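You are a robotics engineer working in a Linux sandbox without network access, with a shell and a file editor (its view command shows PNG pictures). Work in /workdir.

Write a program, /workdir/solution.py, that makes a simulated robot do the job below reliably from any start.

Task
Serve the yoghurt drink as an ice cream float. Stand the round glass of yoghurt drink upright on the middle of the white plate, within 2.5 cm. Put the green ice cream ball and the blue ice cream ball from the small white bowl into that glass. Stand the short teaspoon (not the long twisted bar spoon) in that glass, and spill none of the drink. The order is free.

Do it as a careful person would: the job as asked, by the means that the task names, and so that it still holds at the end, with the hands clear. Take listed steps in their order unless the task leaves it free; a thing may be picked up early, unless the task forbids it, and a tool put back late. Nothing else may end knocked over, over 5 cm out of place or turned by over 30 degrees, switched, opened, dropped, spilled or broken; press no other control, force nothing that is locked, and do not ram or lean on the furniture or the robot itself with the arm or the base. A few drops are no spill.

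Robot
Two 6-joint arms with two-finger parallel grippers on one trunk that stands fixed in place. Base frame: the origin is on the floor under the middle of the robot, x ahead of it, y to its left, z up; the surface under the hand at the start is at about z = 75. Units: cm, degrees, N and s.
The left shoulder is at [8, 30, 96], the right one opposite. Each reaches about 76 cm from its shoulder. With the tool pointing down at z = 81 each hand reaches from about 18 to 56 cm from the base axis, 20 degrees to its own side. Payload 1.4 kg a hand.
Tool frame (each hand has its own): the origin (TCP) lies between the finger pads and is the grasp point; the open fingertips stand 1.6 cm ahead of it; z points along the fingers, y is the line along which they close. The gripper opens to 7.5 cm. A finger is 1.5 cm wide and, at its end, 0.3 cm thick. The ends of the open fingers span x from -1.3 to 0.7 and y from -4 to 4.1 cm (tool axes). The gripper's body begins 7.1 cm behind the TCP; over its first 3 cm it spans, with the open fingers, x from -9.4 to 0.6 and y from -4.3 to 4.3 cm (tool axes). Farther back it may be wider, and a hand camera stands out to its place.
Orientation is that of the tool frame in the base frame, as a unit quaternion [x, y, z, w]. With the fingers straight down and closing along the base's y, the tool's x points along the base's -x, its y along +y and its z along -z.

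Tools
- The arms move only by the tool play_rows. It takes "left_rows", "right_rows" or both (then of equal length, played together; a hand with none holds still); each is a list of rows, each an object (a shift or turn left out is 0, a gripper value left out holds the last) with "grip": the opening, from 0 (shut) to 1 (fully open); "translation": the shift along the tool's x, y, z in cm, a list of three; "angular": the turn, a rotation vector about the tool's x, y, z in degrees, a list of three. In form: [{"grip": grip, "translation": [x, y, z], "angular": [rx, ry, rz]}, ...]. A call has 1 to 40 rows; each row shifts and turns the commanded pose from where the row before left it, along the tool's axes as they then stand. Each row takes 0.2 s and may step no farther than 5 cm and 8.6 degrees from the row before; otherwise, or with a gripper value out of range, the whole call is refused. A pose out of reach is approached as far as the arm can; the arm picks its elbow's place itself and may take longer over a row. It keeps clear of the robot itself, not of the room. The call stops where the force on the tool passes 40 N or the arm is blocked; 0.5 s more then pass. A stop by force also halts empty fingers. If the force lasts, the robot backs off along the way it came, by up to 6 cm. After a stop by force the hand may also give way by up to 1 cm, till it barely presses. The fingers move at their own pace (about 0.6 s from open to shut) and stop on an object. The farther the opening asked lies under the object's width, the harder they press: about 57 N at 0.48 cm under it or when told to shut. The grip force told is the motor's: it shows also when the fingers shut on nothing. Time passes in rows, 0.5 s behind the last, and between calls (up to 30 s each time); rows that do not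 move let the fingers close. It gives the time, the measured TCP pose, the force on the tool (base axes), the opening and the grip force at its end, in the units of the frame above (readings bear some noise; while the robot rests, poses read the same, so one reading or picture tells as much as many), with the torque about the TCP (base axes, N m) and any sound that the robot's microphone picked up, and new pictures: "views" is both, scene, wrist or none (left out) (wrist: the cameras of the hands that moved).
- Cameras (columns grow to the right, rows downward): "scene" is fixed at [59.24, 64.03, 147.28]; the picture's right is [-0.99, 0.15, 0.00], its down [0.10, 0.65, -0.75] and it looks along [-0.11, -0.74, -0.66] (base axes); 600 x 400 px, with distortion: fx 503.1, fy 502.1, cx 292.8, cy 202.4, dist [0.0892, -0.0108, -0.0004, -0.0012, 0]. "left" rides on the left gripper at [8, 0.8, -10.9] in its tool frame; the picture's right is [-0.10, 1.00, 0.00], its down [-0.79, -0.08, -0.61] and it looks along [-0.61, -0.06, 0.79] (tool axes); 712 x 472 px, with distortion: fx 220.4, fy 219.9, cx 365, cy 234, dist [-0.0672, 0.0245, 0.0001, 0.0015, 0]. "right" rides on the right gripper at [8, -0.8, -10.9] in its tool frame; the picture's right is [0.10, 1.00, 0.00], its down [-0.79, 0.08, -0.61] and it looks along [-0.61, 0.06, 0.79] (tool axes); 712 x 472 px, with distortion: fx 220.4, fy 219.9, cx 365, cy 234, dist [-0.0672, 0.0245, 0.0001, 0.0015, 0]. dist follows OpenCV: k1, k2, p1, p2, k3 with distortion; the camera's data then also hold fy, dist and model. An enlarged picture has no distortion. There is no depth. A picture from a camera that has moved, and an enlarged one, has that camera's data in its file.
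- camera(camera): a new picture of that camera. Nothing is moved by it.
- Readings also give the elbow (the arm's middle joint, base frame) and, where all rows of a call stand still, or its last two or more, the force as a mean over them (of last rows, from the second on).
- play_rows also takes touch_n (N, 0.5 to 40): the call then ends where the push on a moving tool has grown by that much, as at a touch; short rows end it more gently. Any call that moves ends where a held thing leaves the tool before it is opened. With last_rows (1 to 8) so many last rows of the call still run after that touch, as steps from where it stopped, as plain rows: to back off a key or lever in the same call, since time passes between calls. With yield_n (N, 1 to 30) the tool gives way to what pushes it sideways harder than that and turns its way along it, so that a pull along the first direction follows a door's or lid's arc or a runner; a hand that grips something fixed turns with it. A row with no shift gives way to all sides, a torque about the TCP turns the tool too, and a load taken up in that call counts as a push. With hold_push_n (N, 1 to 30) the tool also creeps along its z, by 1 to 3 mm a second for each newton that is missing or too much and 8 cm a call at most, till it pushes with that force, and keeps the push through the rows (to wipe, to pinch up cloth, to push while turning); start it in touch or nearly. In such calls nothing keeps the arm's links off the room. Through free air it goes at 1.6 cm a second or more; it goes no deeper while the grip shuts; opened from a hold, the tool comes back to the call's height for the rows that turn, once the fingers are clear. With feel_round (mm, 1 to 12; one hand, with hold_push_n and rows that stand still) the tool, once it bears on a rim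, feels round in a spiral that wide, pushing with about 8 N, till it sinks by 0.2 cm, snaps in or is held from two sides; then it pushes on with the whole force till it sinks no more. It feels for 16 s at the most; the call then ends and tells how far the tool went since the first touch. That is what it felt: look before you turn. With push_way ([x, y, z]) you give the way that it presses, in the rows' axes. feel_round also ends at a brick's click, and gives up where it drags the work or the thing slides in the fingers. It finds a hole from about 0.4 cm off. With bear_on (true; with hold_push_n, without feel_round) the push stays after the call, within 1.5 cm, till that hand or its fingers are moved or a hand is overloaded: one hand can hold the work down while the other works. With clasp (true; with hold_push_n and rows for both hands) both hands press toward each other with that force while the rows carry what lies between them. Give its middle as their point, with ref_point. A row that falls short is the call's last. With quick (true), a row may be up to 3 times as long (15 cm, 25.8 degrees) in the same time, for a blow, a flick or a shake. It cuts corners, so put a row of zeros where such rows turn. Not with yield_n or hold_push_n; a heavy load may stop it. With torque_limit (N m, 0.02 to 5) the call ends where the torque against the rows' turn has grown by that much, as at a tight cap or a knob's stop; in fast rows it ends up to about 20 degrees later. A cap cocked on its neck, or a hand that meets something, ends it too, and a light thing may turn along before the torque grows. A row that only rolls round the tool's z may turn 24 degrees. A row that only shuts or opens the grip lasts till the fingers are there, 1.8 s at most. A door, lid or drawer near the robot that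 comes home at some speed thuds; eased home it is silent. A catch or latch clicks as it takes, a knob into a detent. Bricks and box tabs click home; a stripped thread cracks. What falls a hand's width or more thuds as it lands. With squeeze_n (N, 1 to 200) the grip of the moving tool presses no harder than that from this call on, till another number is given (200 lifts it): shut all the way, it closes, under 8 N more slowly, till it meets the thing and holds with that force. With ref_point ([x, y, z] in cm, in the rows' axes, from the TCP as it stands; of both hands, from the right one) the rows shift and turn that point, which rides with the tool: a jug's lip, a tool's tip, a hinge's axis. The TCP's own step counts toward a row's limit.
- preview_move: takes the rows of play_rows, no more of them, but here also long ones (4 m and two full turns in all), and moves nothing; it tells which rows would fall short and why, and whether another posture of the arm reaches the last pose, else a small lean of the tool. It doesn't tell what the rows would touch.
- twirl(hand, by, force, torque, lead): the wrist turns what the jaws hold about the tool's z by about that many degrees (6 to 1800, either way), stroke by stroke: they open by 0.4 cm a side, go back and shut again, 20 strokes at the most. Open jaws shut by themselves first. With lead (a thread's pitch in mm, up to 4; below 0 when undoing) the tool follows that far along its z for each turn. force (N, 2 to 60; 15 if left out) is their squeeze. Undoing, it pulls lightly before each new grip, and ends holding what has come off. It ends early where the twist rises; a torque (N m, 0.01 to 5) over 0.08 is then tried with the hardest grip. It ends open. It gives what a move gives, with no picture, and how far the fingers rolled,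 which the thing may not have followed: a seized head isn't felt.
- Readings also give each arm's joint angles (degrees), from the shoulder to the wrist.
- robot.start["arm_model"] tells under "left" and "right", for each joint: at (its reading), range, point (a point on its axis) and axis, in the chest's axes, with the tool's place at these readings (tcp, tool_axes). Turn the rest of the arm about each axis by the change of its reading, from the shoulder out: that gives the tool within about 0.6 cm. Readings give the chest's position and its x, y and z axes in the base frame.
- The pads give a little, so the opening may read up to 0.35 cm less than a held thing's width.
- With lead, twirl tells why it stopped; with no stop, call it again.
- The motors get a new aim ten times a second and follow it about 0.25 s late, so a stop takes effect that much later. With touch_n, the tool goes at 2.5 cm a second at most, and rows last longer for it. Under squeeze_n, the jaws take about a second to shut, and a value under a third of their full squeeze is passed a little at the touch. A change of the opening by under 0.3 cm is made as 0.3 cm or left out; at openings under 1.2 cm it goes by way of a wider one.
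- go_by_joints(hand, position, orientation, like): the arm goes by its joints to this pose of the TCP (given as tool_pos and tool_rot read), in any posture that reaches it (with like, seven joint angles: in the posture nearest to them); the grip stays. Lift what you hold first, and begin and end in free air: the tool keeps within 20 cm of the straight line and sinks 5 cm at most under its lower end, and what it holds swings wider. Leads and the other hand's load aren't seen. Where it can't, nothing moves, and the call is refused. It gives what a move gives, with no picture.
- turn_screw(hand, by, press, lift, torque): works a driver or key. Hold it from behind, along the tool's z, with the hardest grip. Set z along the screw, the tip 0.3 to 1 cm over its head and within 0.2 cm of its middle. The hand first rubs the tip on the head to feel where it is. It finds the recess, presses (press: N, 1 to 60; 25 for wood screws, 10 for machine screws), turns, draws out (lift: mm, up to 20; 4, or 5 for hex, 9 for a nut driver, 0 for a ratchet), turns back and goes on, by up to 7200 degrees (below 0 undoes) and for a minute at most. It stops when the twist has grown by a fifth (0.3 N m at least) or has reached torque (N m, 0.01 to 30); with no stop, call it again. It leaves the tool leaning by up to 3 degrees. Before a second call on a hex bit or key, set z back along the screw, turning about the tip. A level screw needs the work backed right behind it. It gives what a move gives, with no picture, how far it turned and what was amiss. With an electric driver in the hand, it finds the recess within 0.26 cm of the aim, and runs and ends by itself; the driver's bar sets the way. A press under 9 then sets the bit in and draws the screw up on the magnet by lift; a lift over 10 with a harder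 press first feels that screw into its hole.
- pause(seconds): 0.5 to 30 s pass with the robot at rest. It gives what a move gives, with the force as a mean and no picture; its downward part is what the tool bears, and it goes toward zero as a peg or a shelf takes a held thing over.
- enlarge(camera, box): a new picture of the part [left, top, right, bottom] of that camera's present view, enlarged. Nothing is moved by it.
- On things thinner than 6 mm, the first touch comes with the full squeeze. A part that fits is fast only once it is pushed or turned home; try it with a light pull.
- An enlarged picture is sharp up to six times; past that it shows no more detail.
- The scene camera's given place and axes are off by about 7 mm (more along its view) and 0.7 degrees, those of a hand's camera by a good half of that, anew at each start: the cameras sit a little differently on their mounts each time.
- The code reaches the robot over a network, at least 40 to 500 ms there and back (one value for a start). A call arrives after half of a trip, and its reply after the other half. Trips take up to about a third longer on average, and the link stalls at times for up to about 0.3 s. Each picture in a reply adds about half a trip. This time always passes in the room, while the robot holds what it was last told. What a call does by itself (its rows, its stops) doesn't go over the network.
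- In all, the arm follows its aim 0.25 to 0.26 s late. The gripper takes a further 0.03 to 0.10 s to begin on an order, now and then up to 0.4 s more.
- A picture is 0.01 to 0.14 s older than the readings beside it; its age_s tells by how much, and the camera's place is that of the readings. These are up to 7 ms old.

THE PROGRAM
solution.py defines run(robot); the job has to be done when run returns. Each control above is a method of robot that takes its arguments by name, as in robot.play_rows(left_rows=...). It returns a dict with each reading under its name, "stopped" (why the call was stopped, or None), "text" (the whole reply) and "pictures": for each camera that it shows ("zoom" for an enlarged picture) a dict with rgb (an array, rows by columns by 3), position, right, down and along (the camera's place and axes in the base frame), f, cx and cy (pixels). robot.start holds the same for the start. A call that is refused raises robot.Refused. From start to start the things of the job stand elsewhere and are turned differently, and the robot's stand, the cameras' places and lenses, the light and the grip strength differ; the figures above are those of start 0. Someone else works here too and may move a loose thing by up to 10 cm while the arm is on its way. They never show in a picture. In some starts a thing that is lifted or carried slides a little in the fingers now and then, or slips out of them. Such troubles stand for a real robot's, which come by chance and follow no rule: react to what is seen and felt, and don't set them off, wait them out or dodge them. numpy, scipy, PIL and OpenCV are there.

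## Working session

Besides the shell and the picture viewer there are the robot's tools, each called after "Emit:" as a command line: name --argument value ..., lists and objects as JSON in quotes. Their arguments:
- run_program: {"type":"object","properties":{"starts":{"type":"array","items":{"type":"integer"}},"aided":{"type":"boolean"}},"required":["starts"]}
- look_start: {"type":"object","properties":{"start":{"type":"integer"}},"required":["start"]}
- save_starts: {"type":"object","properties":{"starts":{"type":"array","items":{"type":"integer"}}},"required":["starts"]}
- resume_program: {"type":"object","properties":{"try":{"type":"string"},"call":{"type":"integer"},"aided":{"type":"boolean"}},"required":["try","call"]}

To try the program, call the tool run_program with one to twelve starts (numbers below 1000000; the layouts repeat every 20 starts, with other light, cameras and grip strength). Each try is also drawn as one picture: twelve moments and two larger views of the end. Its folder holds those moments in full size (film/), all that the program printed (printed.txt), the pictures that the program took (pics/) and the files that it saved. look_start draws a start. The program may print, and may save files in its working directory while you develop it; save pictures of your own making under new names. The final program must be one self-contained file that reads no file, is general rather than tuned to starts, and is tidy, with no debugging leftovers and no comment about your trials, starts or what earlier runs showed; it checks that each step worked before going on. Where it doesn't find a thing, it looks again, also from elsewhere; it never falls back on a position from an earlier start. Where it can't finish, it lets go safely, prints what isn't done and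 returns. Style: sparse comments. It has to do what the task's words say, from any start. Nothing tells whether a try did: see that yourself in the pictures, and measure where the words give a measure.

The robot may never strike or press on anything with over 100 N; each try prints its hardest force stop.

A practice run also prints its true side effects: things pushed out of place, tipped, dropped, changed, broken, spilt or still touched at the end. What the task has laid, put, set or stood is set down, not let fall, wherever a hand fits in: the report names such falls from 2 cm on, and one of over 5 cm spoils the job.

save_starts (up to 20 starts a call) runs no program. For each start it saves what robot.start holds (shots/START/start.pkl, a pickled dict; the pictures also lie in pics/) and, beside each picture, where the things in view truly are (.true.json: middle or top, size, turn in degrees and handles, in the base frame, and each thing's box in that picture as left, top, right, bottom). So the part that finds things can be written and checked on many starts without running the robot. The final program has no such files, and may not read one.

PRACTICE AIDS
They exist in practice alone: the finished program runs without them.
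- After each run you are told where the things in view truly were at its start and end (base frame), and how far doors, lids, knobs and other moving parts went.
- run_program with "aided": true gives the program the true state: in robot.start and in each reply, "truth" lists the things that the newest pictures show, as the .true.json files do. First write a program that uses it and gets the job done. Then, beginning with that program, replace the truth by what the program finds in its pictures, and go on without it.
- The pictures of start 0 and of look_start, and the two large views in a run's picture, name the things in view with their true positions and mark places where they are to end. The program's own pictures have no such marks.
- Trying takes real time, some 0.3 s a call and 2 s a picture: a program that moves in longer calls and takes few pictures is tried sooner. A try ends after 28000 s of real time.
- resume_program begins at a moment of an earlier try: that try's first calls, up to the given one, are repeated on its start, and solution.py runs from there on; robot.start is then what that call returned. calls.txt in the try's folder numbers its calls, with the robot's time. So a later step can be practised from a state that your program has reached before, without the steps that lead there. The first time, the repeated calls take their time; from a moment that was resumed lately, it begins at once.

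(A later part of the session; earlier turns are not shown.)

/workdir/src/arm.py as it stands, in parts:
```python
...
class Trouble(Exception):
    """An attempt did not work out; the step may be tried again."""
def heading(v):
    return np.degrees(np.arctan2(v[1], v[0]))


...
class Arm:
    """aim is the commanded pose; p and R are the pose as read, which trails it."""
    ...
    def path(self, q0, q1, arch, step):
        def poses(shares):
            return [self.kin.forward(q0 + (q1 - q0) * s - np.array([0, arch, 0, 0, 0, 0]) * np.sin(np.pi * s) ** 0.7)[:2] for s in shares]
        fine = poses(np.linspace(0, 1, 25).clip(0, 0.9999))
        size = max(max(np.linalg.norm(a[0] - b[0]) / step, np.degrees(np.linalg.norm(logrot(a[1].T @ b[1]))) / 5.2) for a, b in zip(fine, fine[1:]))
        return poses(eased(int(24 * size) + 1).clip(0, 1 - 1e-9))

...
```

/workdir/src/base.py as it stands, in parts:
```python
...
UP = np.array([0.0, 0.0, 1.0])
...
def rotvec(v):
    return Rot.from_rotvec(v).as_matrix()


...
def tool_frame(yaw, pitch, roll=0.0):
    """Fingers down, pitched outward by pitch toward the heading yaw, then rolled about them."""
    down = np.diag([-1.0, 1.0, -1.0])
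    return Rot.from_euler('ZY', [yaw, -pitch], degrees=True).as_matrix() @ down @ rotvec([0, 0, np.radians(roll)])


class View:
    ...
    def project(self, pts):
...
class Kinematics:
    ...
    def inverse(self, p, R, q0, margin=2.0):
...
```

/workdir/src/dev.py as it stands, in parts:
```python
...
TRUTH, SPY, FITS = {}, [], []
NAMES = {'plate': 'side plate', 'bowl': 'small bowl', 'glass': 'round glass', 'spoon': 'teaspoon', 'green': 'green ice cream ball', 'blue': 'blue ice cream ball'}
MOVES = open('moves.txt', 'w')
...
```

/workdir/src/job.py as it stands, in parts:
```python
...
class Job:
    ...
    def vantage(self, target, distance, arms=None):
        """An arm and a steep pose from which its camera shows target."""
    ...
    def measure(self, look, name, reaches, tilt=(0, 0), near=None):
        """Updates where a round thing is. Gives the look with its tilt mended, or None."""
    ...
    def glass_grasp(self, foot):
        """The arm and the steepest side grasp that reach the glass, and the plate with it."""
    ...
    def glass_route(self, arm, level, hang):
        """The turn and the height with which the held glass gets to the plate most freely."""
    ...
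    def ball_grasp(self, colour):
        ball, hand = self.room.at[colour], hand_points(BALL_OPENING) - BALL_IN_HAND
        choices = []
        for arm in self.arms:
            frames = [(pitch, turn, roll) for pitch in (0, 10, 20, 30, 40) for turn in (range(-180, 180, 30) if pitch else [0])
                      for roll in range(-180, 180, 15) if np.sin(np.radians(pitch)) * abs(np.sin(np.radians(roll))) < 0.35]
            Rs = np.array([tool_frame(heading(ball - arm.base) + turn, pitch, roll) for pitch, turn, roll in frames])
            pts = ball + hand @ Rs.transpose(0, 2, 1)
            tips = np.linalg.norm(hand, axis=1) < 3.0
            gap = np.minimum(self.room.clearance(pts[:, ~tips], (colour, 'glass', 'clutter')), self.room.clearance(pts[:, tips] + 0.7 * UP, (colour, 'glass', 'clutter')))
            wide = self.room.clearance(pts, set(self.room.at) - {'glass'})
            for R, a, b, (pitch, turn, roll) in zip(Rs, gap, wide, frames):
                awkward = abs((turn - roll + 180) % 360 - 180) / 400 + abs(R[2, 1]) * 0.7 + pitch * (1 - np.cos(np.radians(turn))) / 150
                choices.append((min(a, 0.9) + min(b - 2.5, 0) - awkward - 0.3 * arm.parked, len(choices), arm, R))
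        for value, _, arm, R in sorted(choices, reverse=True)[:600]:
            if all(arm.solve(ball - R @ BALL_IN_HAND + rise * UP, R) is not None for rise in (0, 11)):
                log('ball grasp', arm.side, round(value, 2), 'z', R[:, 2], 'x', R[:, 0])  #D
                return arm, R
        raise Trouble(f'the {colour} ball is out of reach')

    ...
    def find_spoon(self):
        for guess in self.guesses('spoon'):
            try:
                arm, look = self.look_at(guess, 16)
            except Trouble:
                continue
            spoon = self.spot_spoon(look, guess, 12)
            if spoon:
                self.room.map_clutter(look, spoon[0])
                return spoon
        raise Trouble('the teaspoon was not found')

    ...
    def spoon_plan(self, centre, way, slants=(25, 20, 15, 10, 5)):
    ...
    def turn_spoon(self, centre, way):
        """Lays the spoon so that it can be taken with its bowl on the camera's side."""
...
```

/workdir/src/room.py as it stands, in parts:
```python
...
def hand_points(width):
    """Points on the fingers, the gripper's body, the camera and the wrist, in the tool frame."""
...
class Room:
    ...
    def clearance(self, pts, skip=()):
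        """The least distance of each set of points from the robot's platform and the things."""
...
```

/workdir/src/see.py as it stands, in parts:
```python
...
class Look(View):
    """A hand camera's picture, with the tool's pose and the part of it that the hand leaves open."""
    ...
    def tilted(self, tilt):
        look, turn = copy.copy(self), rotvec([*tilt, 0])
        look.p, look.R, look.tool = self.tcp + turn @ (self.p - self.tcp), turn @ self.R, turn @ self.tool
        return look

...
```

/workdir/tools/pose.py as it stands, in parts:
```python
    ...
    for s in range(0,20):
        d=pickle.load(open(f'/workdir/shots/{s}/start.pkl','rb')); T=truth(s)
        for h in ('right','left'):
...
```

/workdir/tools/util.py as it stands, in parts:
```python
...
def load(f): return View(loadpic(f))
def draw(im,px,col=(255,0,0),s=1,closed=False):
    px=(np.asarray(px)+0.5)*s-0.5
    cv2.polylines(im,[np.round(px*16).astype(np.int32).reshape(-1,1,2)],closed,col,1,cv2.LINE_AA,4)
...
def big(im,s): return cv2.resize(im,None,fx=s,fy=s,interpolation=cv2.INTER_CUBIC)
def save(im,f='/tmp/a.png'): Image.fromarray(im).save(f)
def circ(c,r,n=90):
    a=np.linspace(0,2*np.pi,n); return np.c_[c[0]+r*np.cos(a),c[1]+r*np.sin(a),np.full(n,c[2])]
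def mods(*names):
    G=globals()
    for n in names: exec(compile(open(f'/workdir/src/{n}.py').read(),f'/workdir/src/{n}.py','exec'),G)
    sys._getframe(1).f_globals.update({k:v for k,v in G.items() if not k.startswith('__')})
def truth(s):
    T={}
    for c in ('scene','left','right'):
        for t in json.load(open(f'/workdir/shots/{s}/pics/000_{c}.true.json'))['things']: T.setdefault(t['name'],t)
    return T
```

```bash
cd /workdir && cat > /tmp/t8.py <<'EOF'
import sys; sys.path.insert(0,'/workdir/tools')
import util
from util import *
import time
mods('find','fit','see','arm','room','job')
import itertools; util.itertools=itertools
MSG=[]
util.log=lambda *a: MSG.append(' '.join(str(x) for x in a))
class Fake: pass
for s in range(int(sys.argv[1]),20,2):
    st=pickle.load(open(f'/workdir/shots/{s}/start.pkl','rb')); T={}
    for k in (s,s+20,s+40):
        for n,t in truth(k).items(): T.setdefault(n,t)
    r=Fake(); r.start=st; J=Job(r); t0=time.time(); MSG.clear()
    for a in J.arms: a.parked=True
    at=J.room.at
    for n,m in (('plate','side plate'),('bowl','small bowl'),('glass','round glass')): at[n]=np.r_[T[m]['centre'][:2],75.]
    arm,p,R=J.vantage(at['plate'],17); out=f'{s} plate {arm.side[0]}{np.degrees(np.arccos(-R[2,2])):.0f}'
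    arm,R,grip=J.glass_grasp(at['glass']); arm.p=at['glass']+grip; arm.width=6.8
    Z,h=J.glass_route(arm,R,-grip)
    end=at['plate']+0.6*UP+grip
    out+=f" | glass {arm.side[0]} pitch {np.degrees(np.arccos(-R[2,2])):.0f} head {heading((Z@R)[:,2]):.0f} (az {heading(at['plate']-arm.base):.0f}) rise {h-end[2]:.1f} gap {J.room.clearance(end+hand_points(6.8)@(Z@R).T,('glass','plate')):.1f}"
    at['glass']=at['plate']+0.6*UP
    for c in ('green','blue'): at[c]=np.array(T[c+' ice cream ball']['centre'],float)
    t1=time.time()
    for c in ('green','blue'):
        J.ball_grasp(c); del at[c]
    t2=time.time()
    t=T['teaspoon']; c=np.r_[t['centre'][:2],75.]; w=rotvec(np.radians(t['yaw'])*UP)[:,0]
    pl=J.spoon_plan(c,w)
    if pl: out+=f" | spoon {pl[0].side[0]} slant {np.degrees(np.arccos(-pl[1][2,2])):.0f} entry {np.degrees(np.arccos(-pl[2][2,2])):.0f} turn {heading(pl[2][:,2])-heading(at['glass']-pl[0].base):.0f}"
    else:
        def stop(*a): raise Trouble('x')
        J.pick_spoon=stop
        try: J.turn_spoon(c,w)
        except Trouble as e: out+=' | '+str(e)
    print(out,f't {t1-t0:.1f} {t2-t1:.1f} {time.time()-t2:.1f}','::',' ; '.join(m.replace('ball grasp','') for m in MSG),flush=True)
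EOF
(OMP_NUM_THREADS=1 python3 /tmp/t8.py 0 > /tmp/o0 2>&1 & OMP_NUM_THREADS=1 python3 /tmp/t8.py 1 > /tmp/o1 2>&1; wait); cat /tmp/o0 /tmp/o1 | sort -n
```

```text
0 plate l12 | glass r pitch 57 head 49 (az 49) rise 2.6 gap 5.3 | x t 0.2 0.2 0.5 ::  left -0.16 z [-0.05 -0.64 -0.77] x [ 0.06  0.76 -0.64] ;  right -0.09 z [ 0.45  0.46 -0.77] x [-0.54 -0.55 -0.64] ; turn spoon left -1 0 20 [0 4 0]
1 plate r12 | glass r pitch 54 head 34 (az 34) rise 2.6 gap 7.3 | x t 0.2 0.2 0.3 ::  right -0.24 z [ 0.15  0.08 -0.98] x [-0.52 -0.84 -0.15] ;  right -0.02 z [ 0.26  0.59 -0.77] x [-0.31 -0.7  -0.64] ; turn spoon left -1 0 -60 [0 0 0]
2 plate r12 | glass r pitch 57 head 80 (az 50) rise 2.6 gap 3.2 | spoon l slant 5 entry 73 turn -15 t 0.2 0.2 0.1 ::  left -0.16 z [-0.05 -0.64 -0.77] x [ 0.06  0.76 -0.64] ;  right -0.09 z [ 0.45  0.46 -0.77] x [-0.54 -0.55 -0.64]
3 plate r12 | glass r pitch 75 head 41 (az 41) rise 2.6 gap 6.3 | spoon l slant 20 entry 58 turn 0 t 0.6 0.2 0.1 ::  right -0.2 z [ 0.  0. -1.] x [-0.39 -0.92  0.  ] ;  right -0.07 z [ 0.14  0.48 -0.87] x [-0.49 -0.73 -0.48]
4 plate r12 | glass r pitch 57 head 22 (az 32) rise 2.6 gap 5.1 | spoon l slant 25 entry 53 turn 0 t 0.3 0.2 0.1 ::  left -0.16 z [-0.05 -0.64 -0.77] x [ 0.06  0.76 -0.64] ;  right -0.09 z [ 0.45  0.46 -0.77] x [-0.54 -0.55 -0.64]
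5 plate r12 | glass r pitch 57 head 33 (az 33) rise 2.6 gap 5.2 | spoon l slant 25 entry 53 turn 0 t 0.3 0.2 0.1 ::  left -0.16 z [-0.05 -0.64 -0.77] x [ 0.06  0.76 -0.64] ;  right -0.09 z [ 0.45  0.46 -0.77] x [-0.54 -0.55 -0.64]
6 plate l12 | glass l pitch 60 head -99 (az -54) rise 2.6 gap 4.6 | spoon l slant 25 entry 53 turn -30 t 0.3 0.2 0.0 ::  left -0.02 z [-0.32 -0.56 -0.77] x [ 0.38  0.67 -0.64] ;  right 0.15 z [ 0.3   0.57 -0.77] x [-0.36 -0.68 -0.64]
7 plate r12 | glass r pitch 75 head 33 (az 33) rise 2.6 gap 4.9 | x t 0.6 0.2 0.4 ::  right -0.2 z [ 0.  0. -1.] x [-0.39 -0.92  0.  ] ;  right -0.07 z [ 0.14  0.48 -0.87] x [-0.49 -0.73 -0.48] ; turn spoon left -1 0 -40 [0 0 0]
8 plate r12 | glass r pitch 51 head 59 (az 29) rise 2.6 gap 3.9 | spoon l slant 25 entry 53 turn 0 t 0.1 0.2 0.1 ::  right -0.2 z [ 0.  0. -1.] x [-0.46 -0.89  0.  ] ;  right -0.09 z [ 0.36  0.53 -0.77] x [-0.43 -0.64 -0.64]
9 plate l12 | glass l pitch 51 head -21 (az -21) rise 2.6 gap 12.9 | spoon l slant 25 entry 53 turn 0 t 0.1 1.0 0.1 ::  left -0.4 z [ 0.53 -0.36 -0.77] x [-0.64  0.43 -0.64] ;  right -0.59 z [ 0.33  0.55 -0.77] x [-0.4  -0.66 -0.64]
10 plate l12 | glass l pitch 60 head -100 (az -55) rise 2.6 gap 4.4 | spoon l slant 5 entry 73 turn -30 t 0.3 0.2 0.1 ::  left -0.02 z [-0.32 -0.56 -0.77] x [ 0.38  0.67 -0.64] ;  right 0.15 z [ 0.3   0.57 -0.77] x [-0.36 -0.68 -0.64]
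11 plate r12 | glass r pitch 54 head 46 (az 36) rise 2.6 gap 4.1 | the teaspoon is out of reach t 0.2 0.2 0.0 ::  right -0.24 z [ 0.15  0.08 -0.98] x [-0.52 -0.84 -0.15] ;  right -0.02 z [ 0.26  0.59 -0.77] x [-0.31 -0.7  -0.64]
12 plate l12 | glass l pitch 60 head -93 (az -48) rise 2.6 gap 4.6 | spoon l slant 25 entry 53 turn -30 t 0.3 0.2 0.0 ::  left -0.02 z [-0.32 -0.56 -0.77] x [ 0.38  0.67 -0.64] ;  right 0.15 z [ 0.3   0.57 -0.77] x [-0.36 -0.68 -0.64]
13 plate l12 | glass l pitch 60 head -50 (az -40) rise 2.6 gap 3.9 | spoon l slant 15 entry 63 turn -15 t 0.3 0.2 0.1 ::  left -0.02 z [-0.32 -0.56 -0.77] x [ 0.38  0.67 -0.64] ;  right 0.15 z [ 0.3   0.57 -0.77] x [-0.36 -0.68 -0.64]
14 plate r12 | glass r pitch 54 head 80 (az 50) rise 2.6 gap 4.8 | spoon l slant 25 entry 53 turn -15 t 0.2 0.2 0.0 ::  right -0.24 z [ 0.15  0.08 -0.98] x [-0.52 -0.84 -0.15] ;  right -0.02 z [ 0.26  0.59 -0.77] x [-0.31 -0.7  -0.64]
15 plate l12 | glass l pitch 60 head -39 (az -39) rise 2.6 gap 6.7 | x t 0.3 0.2 0.2 ::  right -0.15 z [ 0.15  0.08 -0.98] x [-0.53 -0.84 -0.15] ;  right 0.15 z [ 0.3   0.57 -0.77] x [-0.36 -0.68 -0.64] ; turn spoon left -1 0 -80 [0 0 0]
16 plate l12 | glass r pitch 63 head 32 (az 42) rise 2.6 gap 6.0 | x t 0.3 0.2 0.2 ::  right -0.08 z [ 0.  0. -1.] x [-0.45 -0.89  0.  ] ;  right 0.04 z [ 0.38  0.52 -0.77] x [-0.45 -0.62 -0.64] ; turn spoon left 1 0 40 [0 0 0]
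17 plate l12 | glass l pitch 60 head -57 (az -47) rise 2.6 gap 3.5 | spoon l slant 25 entry 53 turn -15 t 0.3 0.2 0.0 ::  left -0.02 z [-0.32 -0.56 -0.77] x [ 0.38  0.67 -0.64] ;  right 0.15 z [ 0.3   0.57 -0.77] x [-0.36 -0.68 -0.64]
18 plate r12 | glass r pitch 60 head 42 (az 42) rise 2.6 gap 3.5 | spoon l slant 5 entry 73 turn 0 t 0.3 0.2 0.1 ::  right -0.2 z [ 0.  0. -1.] x [-0.37 -0.93  0.  ] ;  right -0.09 z [ 0.45  0.46 -0.77] x [-0.54 -0.55 -0.64]
19 plate r12 | glass r pitch 60 head 87 (az 57) rise 2.6 gap 3.5 | x t 0.3 0.2 0.2 ::  left -0.16 z [-0.05 -0.64 -0.77] x [ 0.06  0.76 -0.64] ;  right -0.09 z [ 0.45  0.46 -0.77] x [-0.54 -0.55 -0.64] ; turn spoon right 1 -24 60 [0 0 0]
```

```bash
cd /workdir && cat > /tmp/t9.py <<'EOF'
import sys; sys.path.insert(0,'/workdir/tools')
import util
from util import *
mods('find','fit','see','arm','room')
def rev(view,foot,prof,im,off,s):
    for r,z in prof:
        draw(im,view.project(circ(foot+[0,0,z],r))-off,(255,0,0),s)
prof=[(3.7,0.3),(4.6,1.2),(5.2,2.2),(5.6,3.4),(5.8,4.6)]
ims=[]
for s in (9,29,49):
    st=pickle.load(open(f'/workdir/shots/{s}/start.pkl','rb')); T=truth(s)
    v=View(st['pictures']['right']); R=Rot.from_quat(st['right_tool_rot']).as_matrix(); p=np.array(st['right_tool_pos'])
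    mount=dict(p=R.T@(v.p-p),R=R.T@v.R,error=np.zeros(4)); L=Look(st['pictures']['right'],mount,7.5)
    foot,tilt,sc=L.measure(bowl_outline,np.r_[T['small bowl']['centre'][:2],75],3); L=L.tilted(tilt); print(foot,np.degrees(tilt),sc)
    off=(L.project(foot+2*UP)-[50,40]).astype(int); im=big(L.rgb[off[1]:off[1]+80,off[0]:off[0]+100],6); im2=im.copy(); rev(L,foot,prof,im2,off,6); ims.append(np.vstack([im,im2]))
save(np.hstack(ims))
class F: pass
r=F(); r.start=st; A=Arm(r,'right'); print(A.kin.range)
for pitch in (54,57,60,63,66,69,72):
    out=[]
    for z in (82.5,84,88):
        for m in (0.5,4):
            rr=66
            while A.kin.inverse(np.array([6+rr,-30,z]),tool_frame(0,pitch),np.array([0,60,30,0,90,0.]),m)[1]<0.1: rr+=0.1
            out.append(round(rr,1))
    print(pitch,out,A.kin.inverse(np.array([6+out[0]-.1,-30,82.5]),tool_frame(0,pitch),np.array([0,60,30,0,90,0.]),.5)[0])
EOF
python3 /tmp/t9.py
```

```text
[57.96 -2.   75.11] [-2.18 -0.82] 0.654387545555592
[54.78 -2.93 74.83] [ 0.06 -3.76] 0.6680873951571199
[53.94 -1.76 74.96] [ 2.79 -4.67] 0.6524611842708765
[[-148.  173.]
 [ -88.  118.]
 [   2.  175.]
 [ -88.   88.]
 [   2.  178.]
 [-118.  118.]]
54 [70.5, 70.5, 70.4, 70.4, 69.8, 69.8] [-0.01 85.4  13.78 26.7  90.   -0.01]
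57 [71.5, 71.5, 71.4, 71.4, 70.8, 70.8] [-0.01 86.43 13.78 22.63 90.   -0.01]
60 [72.4, 72.4, 72.3, 72.3, 71.8, 71.8] [-0.01 87.48 13.78 18.58 90.   -0.01]
63 [73.2, 73.2, 73.1, 73.1, 72.8, 72.8] [-0.01 88.57 13.78 14.55 90.   -0.01]
66 [74.0, 74.0, 73.9, 73.9, 73.6, 73.6] [-0.01 89.74 13.78 10.34 90.   -0.01]
69 [74.6, 74.6, 74.6, 74.6, 74.4, 74.4] [-0.01 90.36 14.84  5.76 90.   -0.01]
72 [75.3, 75.3, 75.3, 75.3, 75.2, 75.2] [-0.01 92.16 13.78  1.93 90.   -0.01]
```

View /tmp/a.png

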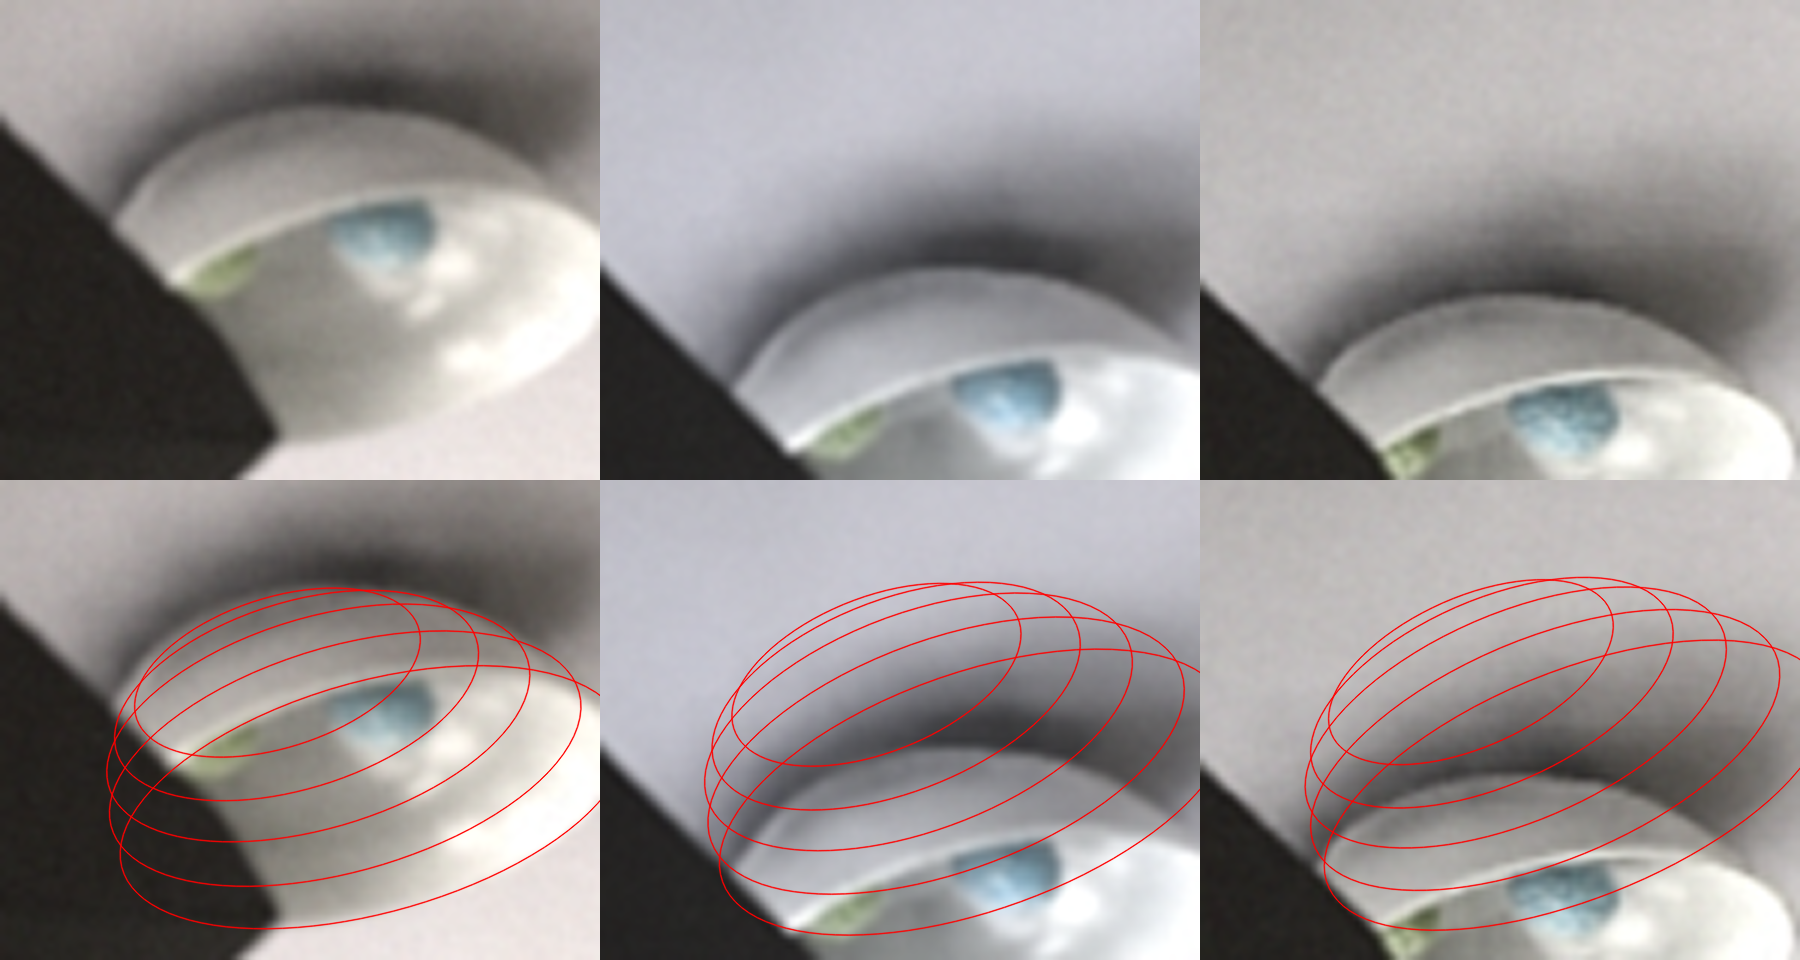

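```bash
cd /workdir && cat build.sh && wc -l src/*.py && cat src/base.py src/find.py
```

```text
#!/bin/bash
# build.sh [final]
cd /workdir/src
if [ "$1" = final ]; then cat base.py find.py fit.py see.py arm.py room.py job.py | grep -v '#D$' > ../solution.py
else cat base.py find.py fit.py see.py arm.py room.py dev.py job.py > ../solution.py; fi
python3 -m py_compile ../solution.py && wc -l ../solution.py
  143 src/arm.py
   45 src/arm0.py
   96 src/arm1.py
  104 src/base.py
   77 src/dev.py
   19 src/e1.py
   28 src/e2.py
   31 src/e3.py
   40 src/e4.py
   71 src/e5.py
  133 src/find.py
   59 src/fit.py
  467 src/job.py
   79 src/room.py
  133 src/see.py
 1525 total
import copy
import itertools

import numpy as np
import cv2
from scipy.ndimage import distance_transform_edt
from scipy.spatial.transform import Rotation as Rot

UP = np.array([0.0, 0.0, 1.0])


def unit(v):
    v = np.asarray(v, float)
    return v / np.linalg.norm(v, axis=-1, keepdims=True)


def rotvec(v):
    return Rot.from_rotvec(v).as_matrix()


def logrot(R):
    return Rot.from_matrix(R).as_rotvec()


def tool_frame(yaw, pitch, roll=0.0):
    """Fingers down, pitched outward by pitch toward the heading yaw, then rolled about them."""
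    down = np.diag([-1.0, 1.0, -1.0])
    return Rot.from_euler('ZY', [yaw, -pitch], degrees=True).as_matrix() @ down @ rotvec([0, 0, np.radians(roll)])


class View:
    def __init__(self, pic):
        self.rgb = np.asarray(pic['rgb'])
        self.p = np.array(pic['position'], float)
        u, _, vt = np.linalg.svd(np.array([pic['right'], pic['down'], pic['along']], float).T)
        self.R = u @ vt
        self.K = np.array([[pic['f'], 0, pic['cx']], [0, pic.get('fy', pic['f']), pic['cy']], [0, 0, 1]], float)
        self.dist = np.array(pic.get('dist', np.zeros(5)), float)
        self.open = np.ones(self.rgb.shape[:2], bool)

    def project(self, pts):
        c = (np.asarray(pts, float) - self.p) @ self.R
        z = np.maximum(c[..., 2], 1e-3)
        x, y = c[..., 0] / z, c[..., 1] / z
        k1, k2, p1, p2, k3 = self.dist
        r2 = x * x + y * y
        g = 1 + r2 * (k1 + r2 * (k2 + r2 * k3))
        xd = x * g + 2 * p1 * x * y + p2 * (r2 + 2 * x * x)
        yd = y * g + p1 * (r2 + 2 * y * y) + 2 * p2 * x * y
        return np.stack([self.K[0, 0] * xd + self.K[0, 2], self.K[1, 1] * yd + self.K[1, 2]], -1)

    def sees(self, pts, margin=0):
        c = (np.asarray(pts, float) - self.p) @ self.R
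        px, (h, w) = self.project(pts), self.rgb.shape[:2]
        ahead = c[..., 2] > 0.35 * np.linalg.norm(c, axis=-1)
        inside = np.all((px >= margin) & (px <= np.array([w, h]) - 1 - margin), axis=-1)
        return ahead & inside & self.open[px[..., 1].clip(0, h - 1).astype(int), px[..., 0].clip(0, w - 1).astype(int)]

    def rays(self, px):
        px = np.asarray(px, float)
        n = cv2.undistortPointsIter(px.reshape(-1, 1, 2), self.K, self.dist, None, None, (cv2.TERM_CRITERIA_COUNT, 20, 0))
        d = np.c_[n.reshape(-1, 2), np.ones(len(n))] @ self.R.T
        return unit(d).reshape(px.shape[:-1] + (3,))

    def on_plane(self, px, z):
        d = self.rays(px)
        return self.p + d * ((z - self.p[2]) / d[..., 2])[..., None]


class Kinematics:
    def __init__(self, model, chest_pos, chest_axes):
        C, c = np.array(chest_axes, float).T, np.array(chest_pos, float)
        self.live = [i for i, a in enumerate(model['axis']) if np.linalg.norm(a) > 0.5]
        self.at = np.array(model['at'])[self.live]
        self.range = np.array(model['range'])[self.live]
        self.point = np.array(model['point'])[self.live] @ C.T + c
        self.axis = unit(np.array(model['axis'])[self.live] @ C.T)
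        self.tcp = C @ np.array(model['tcp']) + c
        u, _, vt = np.linalg.svd(C @ np.array(model['tool_axes']).T)
        self.R0 = u @ vt

    def forward(self, q):
        R, t = np.eye(3), np.zeros(3)
        points, axes = [], []
        turns = rotvec(self.axis * np.radians(q - self.at)[:, None])
        for p, a, Q in zip(self.point, self.axis, turns):
            points.append(R @ p + t)
            axes.append(R @ a)
            t = t + R @ (p - Q @ p)
            R = R @ Q
        return R @ self.tcp + t, R @ self.R0, np.array(points), np.array(axes)

    def inverse(self, p, R, q0, margin=2.0):
        lo, hi = self.range[:, 0] + margin, self.range[:, 1] - margin
        q = np.clip(q0, lo, hi)
        for _ in range(40):
            pp, RR, pts, ax = self.forward(q)
            e = np.r_[p - pp, 20 * logrot(R @ RR.T)]
            if np.linalg.norm(e) < 0.02:
                break
            J = np.r_[np.cross(ax, pp - pts).T, 20 * ax.T]
            dq = np.degrees(np.linalg.solve(J.T @ J + 1.0 * np.eye(len(q)), J.T @ e))
            q = np.clip(q + dq * min(1, 25 / np.abs(dq).max()), lo, hi)
        return q, float(np.linalg.norm(e))

TABLE = 75.0
PLATE_R, PLATE_H, PLATE_FLOOR = 8.42, 1.9, 0.6
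BOWL_R, BOWL_H, BOWL_FLOOR = 5.8, 4.6, 0.5
BALL_R = 1.2
GLASS_Z = np.array([0, 0.3, 0.8, 1.5, 2.2, 3, 4, 5, 6, 7, 8, 8.8])
GLASS_R = np.array([2.66, 3.22, 3.6, 3.88, 3.99, 4.03, 4.0, 3.88, 3.68, 3.45, 3.22, 3.08])
RIM_R, RIM_H, DRINK_R, DRINK_H = 3.1, 9.05, 3.8, 3.2
SPOON_L = 14.0


def channels(rgb):
    """Log brightness, yellowness and greenness."""
    r, g, b = np.log(rgb.astype(np.float32) + 12).transpose(2, 0, 1)
    return np.dstack([(r + g + b) / 3, (r + g) / 2 - b, g - (r + b) / 2])


def blur(img, sigma):
    return cv2.GaussianBlur(img, (0, 0), sigma)


def correlate(img, kernel):
    return cv2.filter2D(img.astype(np.float32), -1, kernel.astype(np.float32), borderType=cv2.BORDER_CONSTANT)


class Plan:
    """A picture resampled onto level planes; rows run along x, columns along y."""

    def __init__(self, view, xs=(12, 90), ys=(-55, 60), cell=0.2):
        self.view, self.cell = view, cell
        self.x, self.y = np.arange(*xs, cell), np.arange(*ys, cell)
        self.source = channels(view.rgb)
        centre = np.array([self.x.mean(), self.y.mean(), TABLE])
        per_cell = view.K[0, 0] * cell / np.linalg.norm(centre - view.p)
        if per_cell > 1.5:
            self.source = blur(self.source, 0.4 * per_cell)

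    def layer(self, z):
        pts = np.stack(np.broadcast_arrays(self.x[:, None], self.y[None], z), -1)
        px = self.view.project(pts).astype(np.float32)
        img = cv2.remap(self.source, px[..., 0], px[..., 1], cv2.INTER_LINEAR, borderMode=cv2.BORDER_REPLICATE)
        return img, self.view.sees(pts, 2)

    def offsets(self, reach):
        a = np.arange(-np.ceil(reach / self.cell), np.ceil(reach / self.cell) + 1) * self.cell
        return np.meshgrid(a, a, indexing='ij')

    def ring(self, z, radius, floor=0.012):
        """How well the edges round each place follow a level circle: 1 at most."""
        img, seen = self.layer(z)
        g = blur(img[..., 0], 0.8)
        gx, gy = cv2.Sobel(g, -1, 0, 1) / 8, cv2.Sobel(g, -1, 1, 0) / 8
        norm = seen / (blur(gx * gx + gy * gy, 1.0) + floor ** 2)
        dx, dy = self.offsets(radius + 1)
        k = np.exp(-0.5 * ((np.hypot(dx, dy) - radius) / (0.8 * self.cell)) ** 2)
        k, a = k / k.sum(), 2 * np.arctan2(dy, dx)
        return correlate((gx * gx - gy * gy) * norm, k * np.cos(a)) + correlate(2 * gx * gy * norm, k * np.sin(a))

    def disc(self, img, outer, inner=-1.0):
        r = np.hypot(*self.offsets(outer))
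        k = (r <= outer) & (r > inner)
        return correlate(img, k / k.sum())

    def peaks(self, score, count=3, apart=4.0):
        score, out = score.copy(), []
        for _ in range(count):
            i, j = np.unravel_index(score.argmax(), score.shape)
            out.append((float(score[i, j]), np.array([self.x[i], self.y[j]])))
            score[np.hypot(self.x[:, None] - self.x[i], self.y[None] - self.y[j]) < apart] = -np.inf
        return out

    def table_colour(self):
        img, seen = self.layer(TABLE)
        return np.median(img[seen], axis=0)

    def plate(self):
        return self.ring(TABLE + PLATE_H, PLATE_R)

    def bowl(self):
        img, _ = self.layer(TABLE + BOWL_H)
        return self.ring(TABLE + BOWL_H, BOWL_R - 0.1) * np.minimum(self.disc(self.plain(img), BOWL_R - 0.8) / 0.3, 1)

    def glass(self, foot=TABLE):
        ref = self.table_colour()
        img, seen = self.layer(foot + DRINK_H)
        d = img - ref
        drink = np.clip(np.maximum(d[..., 1] / 0.2, (img[..., 0] - 5.35) / 0.1), 0, 1) * (d[..., 0] > -0.3) * (d[..., 1] < 0.6) * seen
        fill = self.disc(drink, DRINK_R - 0.5)
        return fill * (self.ring(foot + RIM_H, RIM_R) + self.ring(foot + DRINK_H, DRINK_R)).clip(0)

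    def plain(self, img):
        """How much each place looks like bare counter or white china."""
        d = img - self.table_colour()
        gx, gy = np.gradient(blur(img[..., 0], 0.2 / self.cell), self.cell)
        odd = (d[..., 0] / 0.7) ** 4 + (d[..., 1] / 0.16) ** 2 + (d[..., 2] / 0.08) ** 2 + (gx * gx + gy * gy) / 0.35 ** 2
        return np.exp(-odd)

    def ball(self, colour, z):
        img, seen = self.layer(z)
        d = img - self.table_colour()
        cold, warm = d[..., 2] - d[..., 1] / 2, d[..., 1] + 2 * d[..., 2] / 3
        tint = np.minimum(cold / 0.06, warm / 0.2) if colour == 'green' else np.minimum(cold / 0.15, -d[..., 1] / 0.15)
        tint = tint.clip(0, 1) * seen
        spot = self.disc(tint, BALL_R - 0.2) - 1.5 * self.disc(tint, BALL_R + 1.6, BALL_R + 0.7)
        return spot * np.minimum(self.disc(self.plain(img), BALL_R + 3, BALL_R + 0.7) / 0.5, 1)

    def spoon(self, z=TABLE, headings=range(0, 360, 6)):
        """Score and heading (handle to bowl) of a teaspoon with its middle at each place."""
        img, seen = self.layer(z + 0.7)
        level = (img[..., 0] * 40).astype(np.uint8)
        ground = cv2.medianBlur(level, 2 * int(3.5 / self.cell) + 1) / 40
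        tint = np.linalg.norm(img[..., 1:] - self.table_colour()[1:], axis=-1)
        mark, plain = np.tanh((np.hypot(img[..., 0] - ground, tint) / 0.2) ** 2) * seen, self.plain(img)
        for score, centre in self.peaks(self.plate(), 1):
            if score > 0.6:
                mark *= np.where(np.abs(np.hypot(self.x[:, None] - centre[0], self.y - centre[1]) - PLATE_R) < 1.0, 0.5, 1)
        dx, dy = self.offsets(SPOON_L / 2 + 3)
        best, heading = np.full(seen.shape, -1.0), np.zeros(seen.shape)

        def mean(img, part):
            return correlate(img, part / part.sum())
        for h in headings:
            c, s = np.cos(np.radians(h)), np.sin(np.radians(h))
            u, v = dx * c + dy * s, dy * c - dx * s
            oval, off, handle = np.hypot((u - 4.8) / 2.15, v / 1.45), np.abs(v), (u > -6.6) & (u < 1.8)
            neck, grip = mean(mark, handle & (u > -2) & (off < 0.22)), mean(mark, handle & (u < -2) & (off < 0.3))
            flank = np.maximum(*(mean(mark, handle & (side * v > 0.8) & (side * v < 1.6)) for side in (1, -1)))
            beyond = np.maximum(*(mean(mark, (side * u > 7.7) & (side * u < 10) & (off < 0.4)) for side in (1, -1)))
            cup = mean(mark, oval < 0.9) - mean(mark, (oval > 1.3) & (oval < 1.8))
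            score = cup.clip(0) ** 0.4 * ((neck - flank).clip(0) * (grip - flank).clip(0) * (grip - 0.7 * beyond).clip(0)) ** 0.2
            score *= np.minimum(mean(plain, (np.abs(u) < 9.5) & (off < 3.5) & (oval > 1.5) & ((off > 1.3) | (u < -8))) / 0.75, 1)
            heading[score > best], best = h, np.maximum(best, score)
        return best, heading
```

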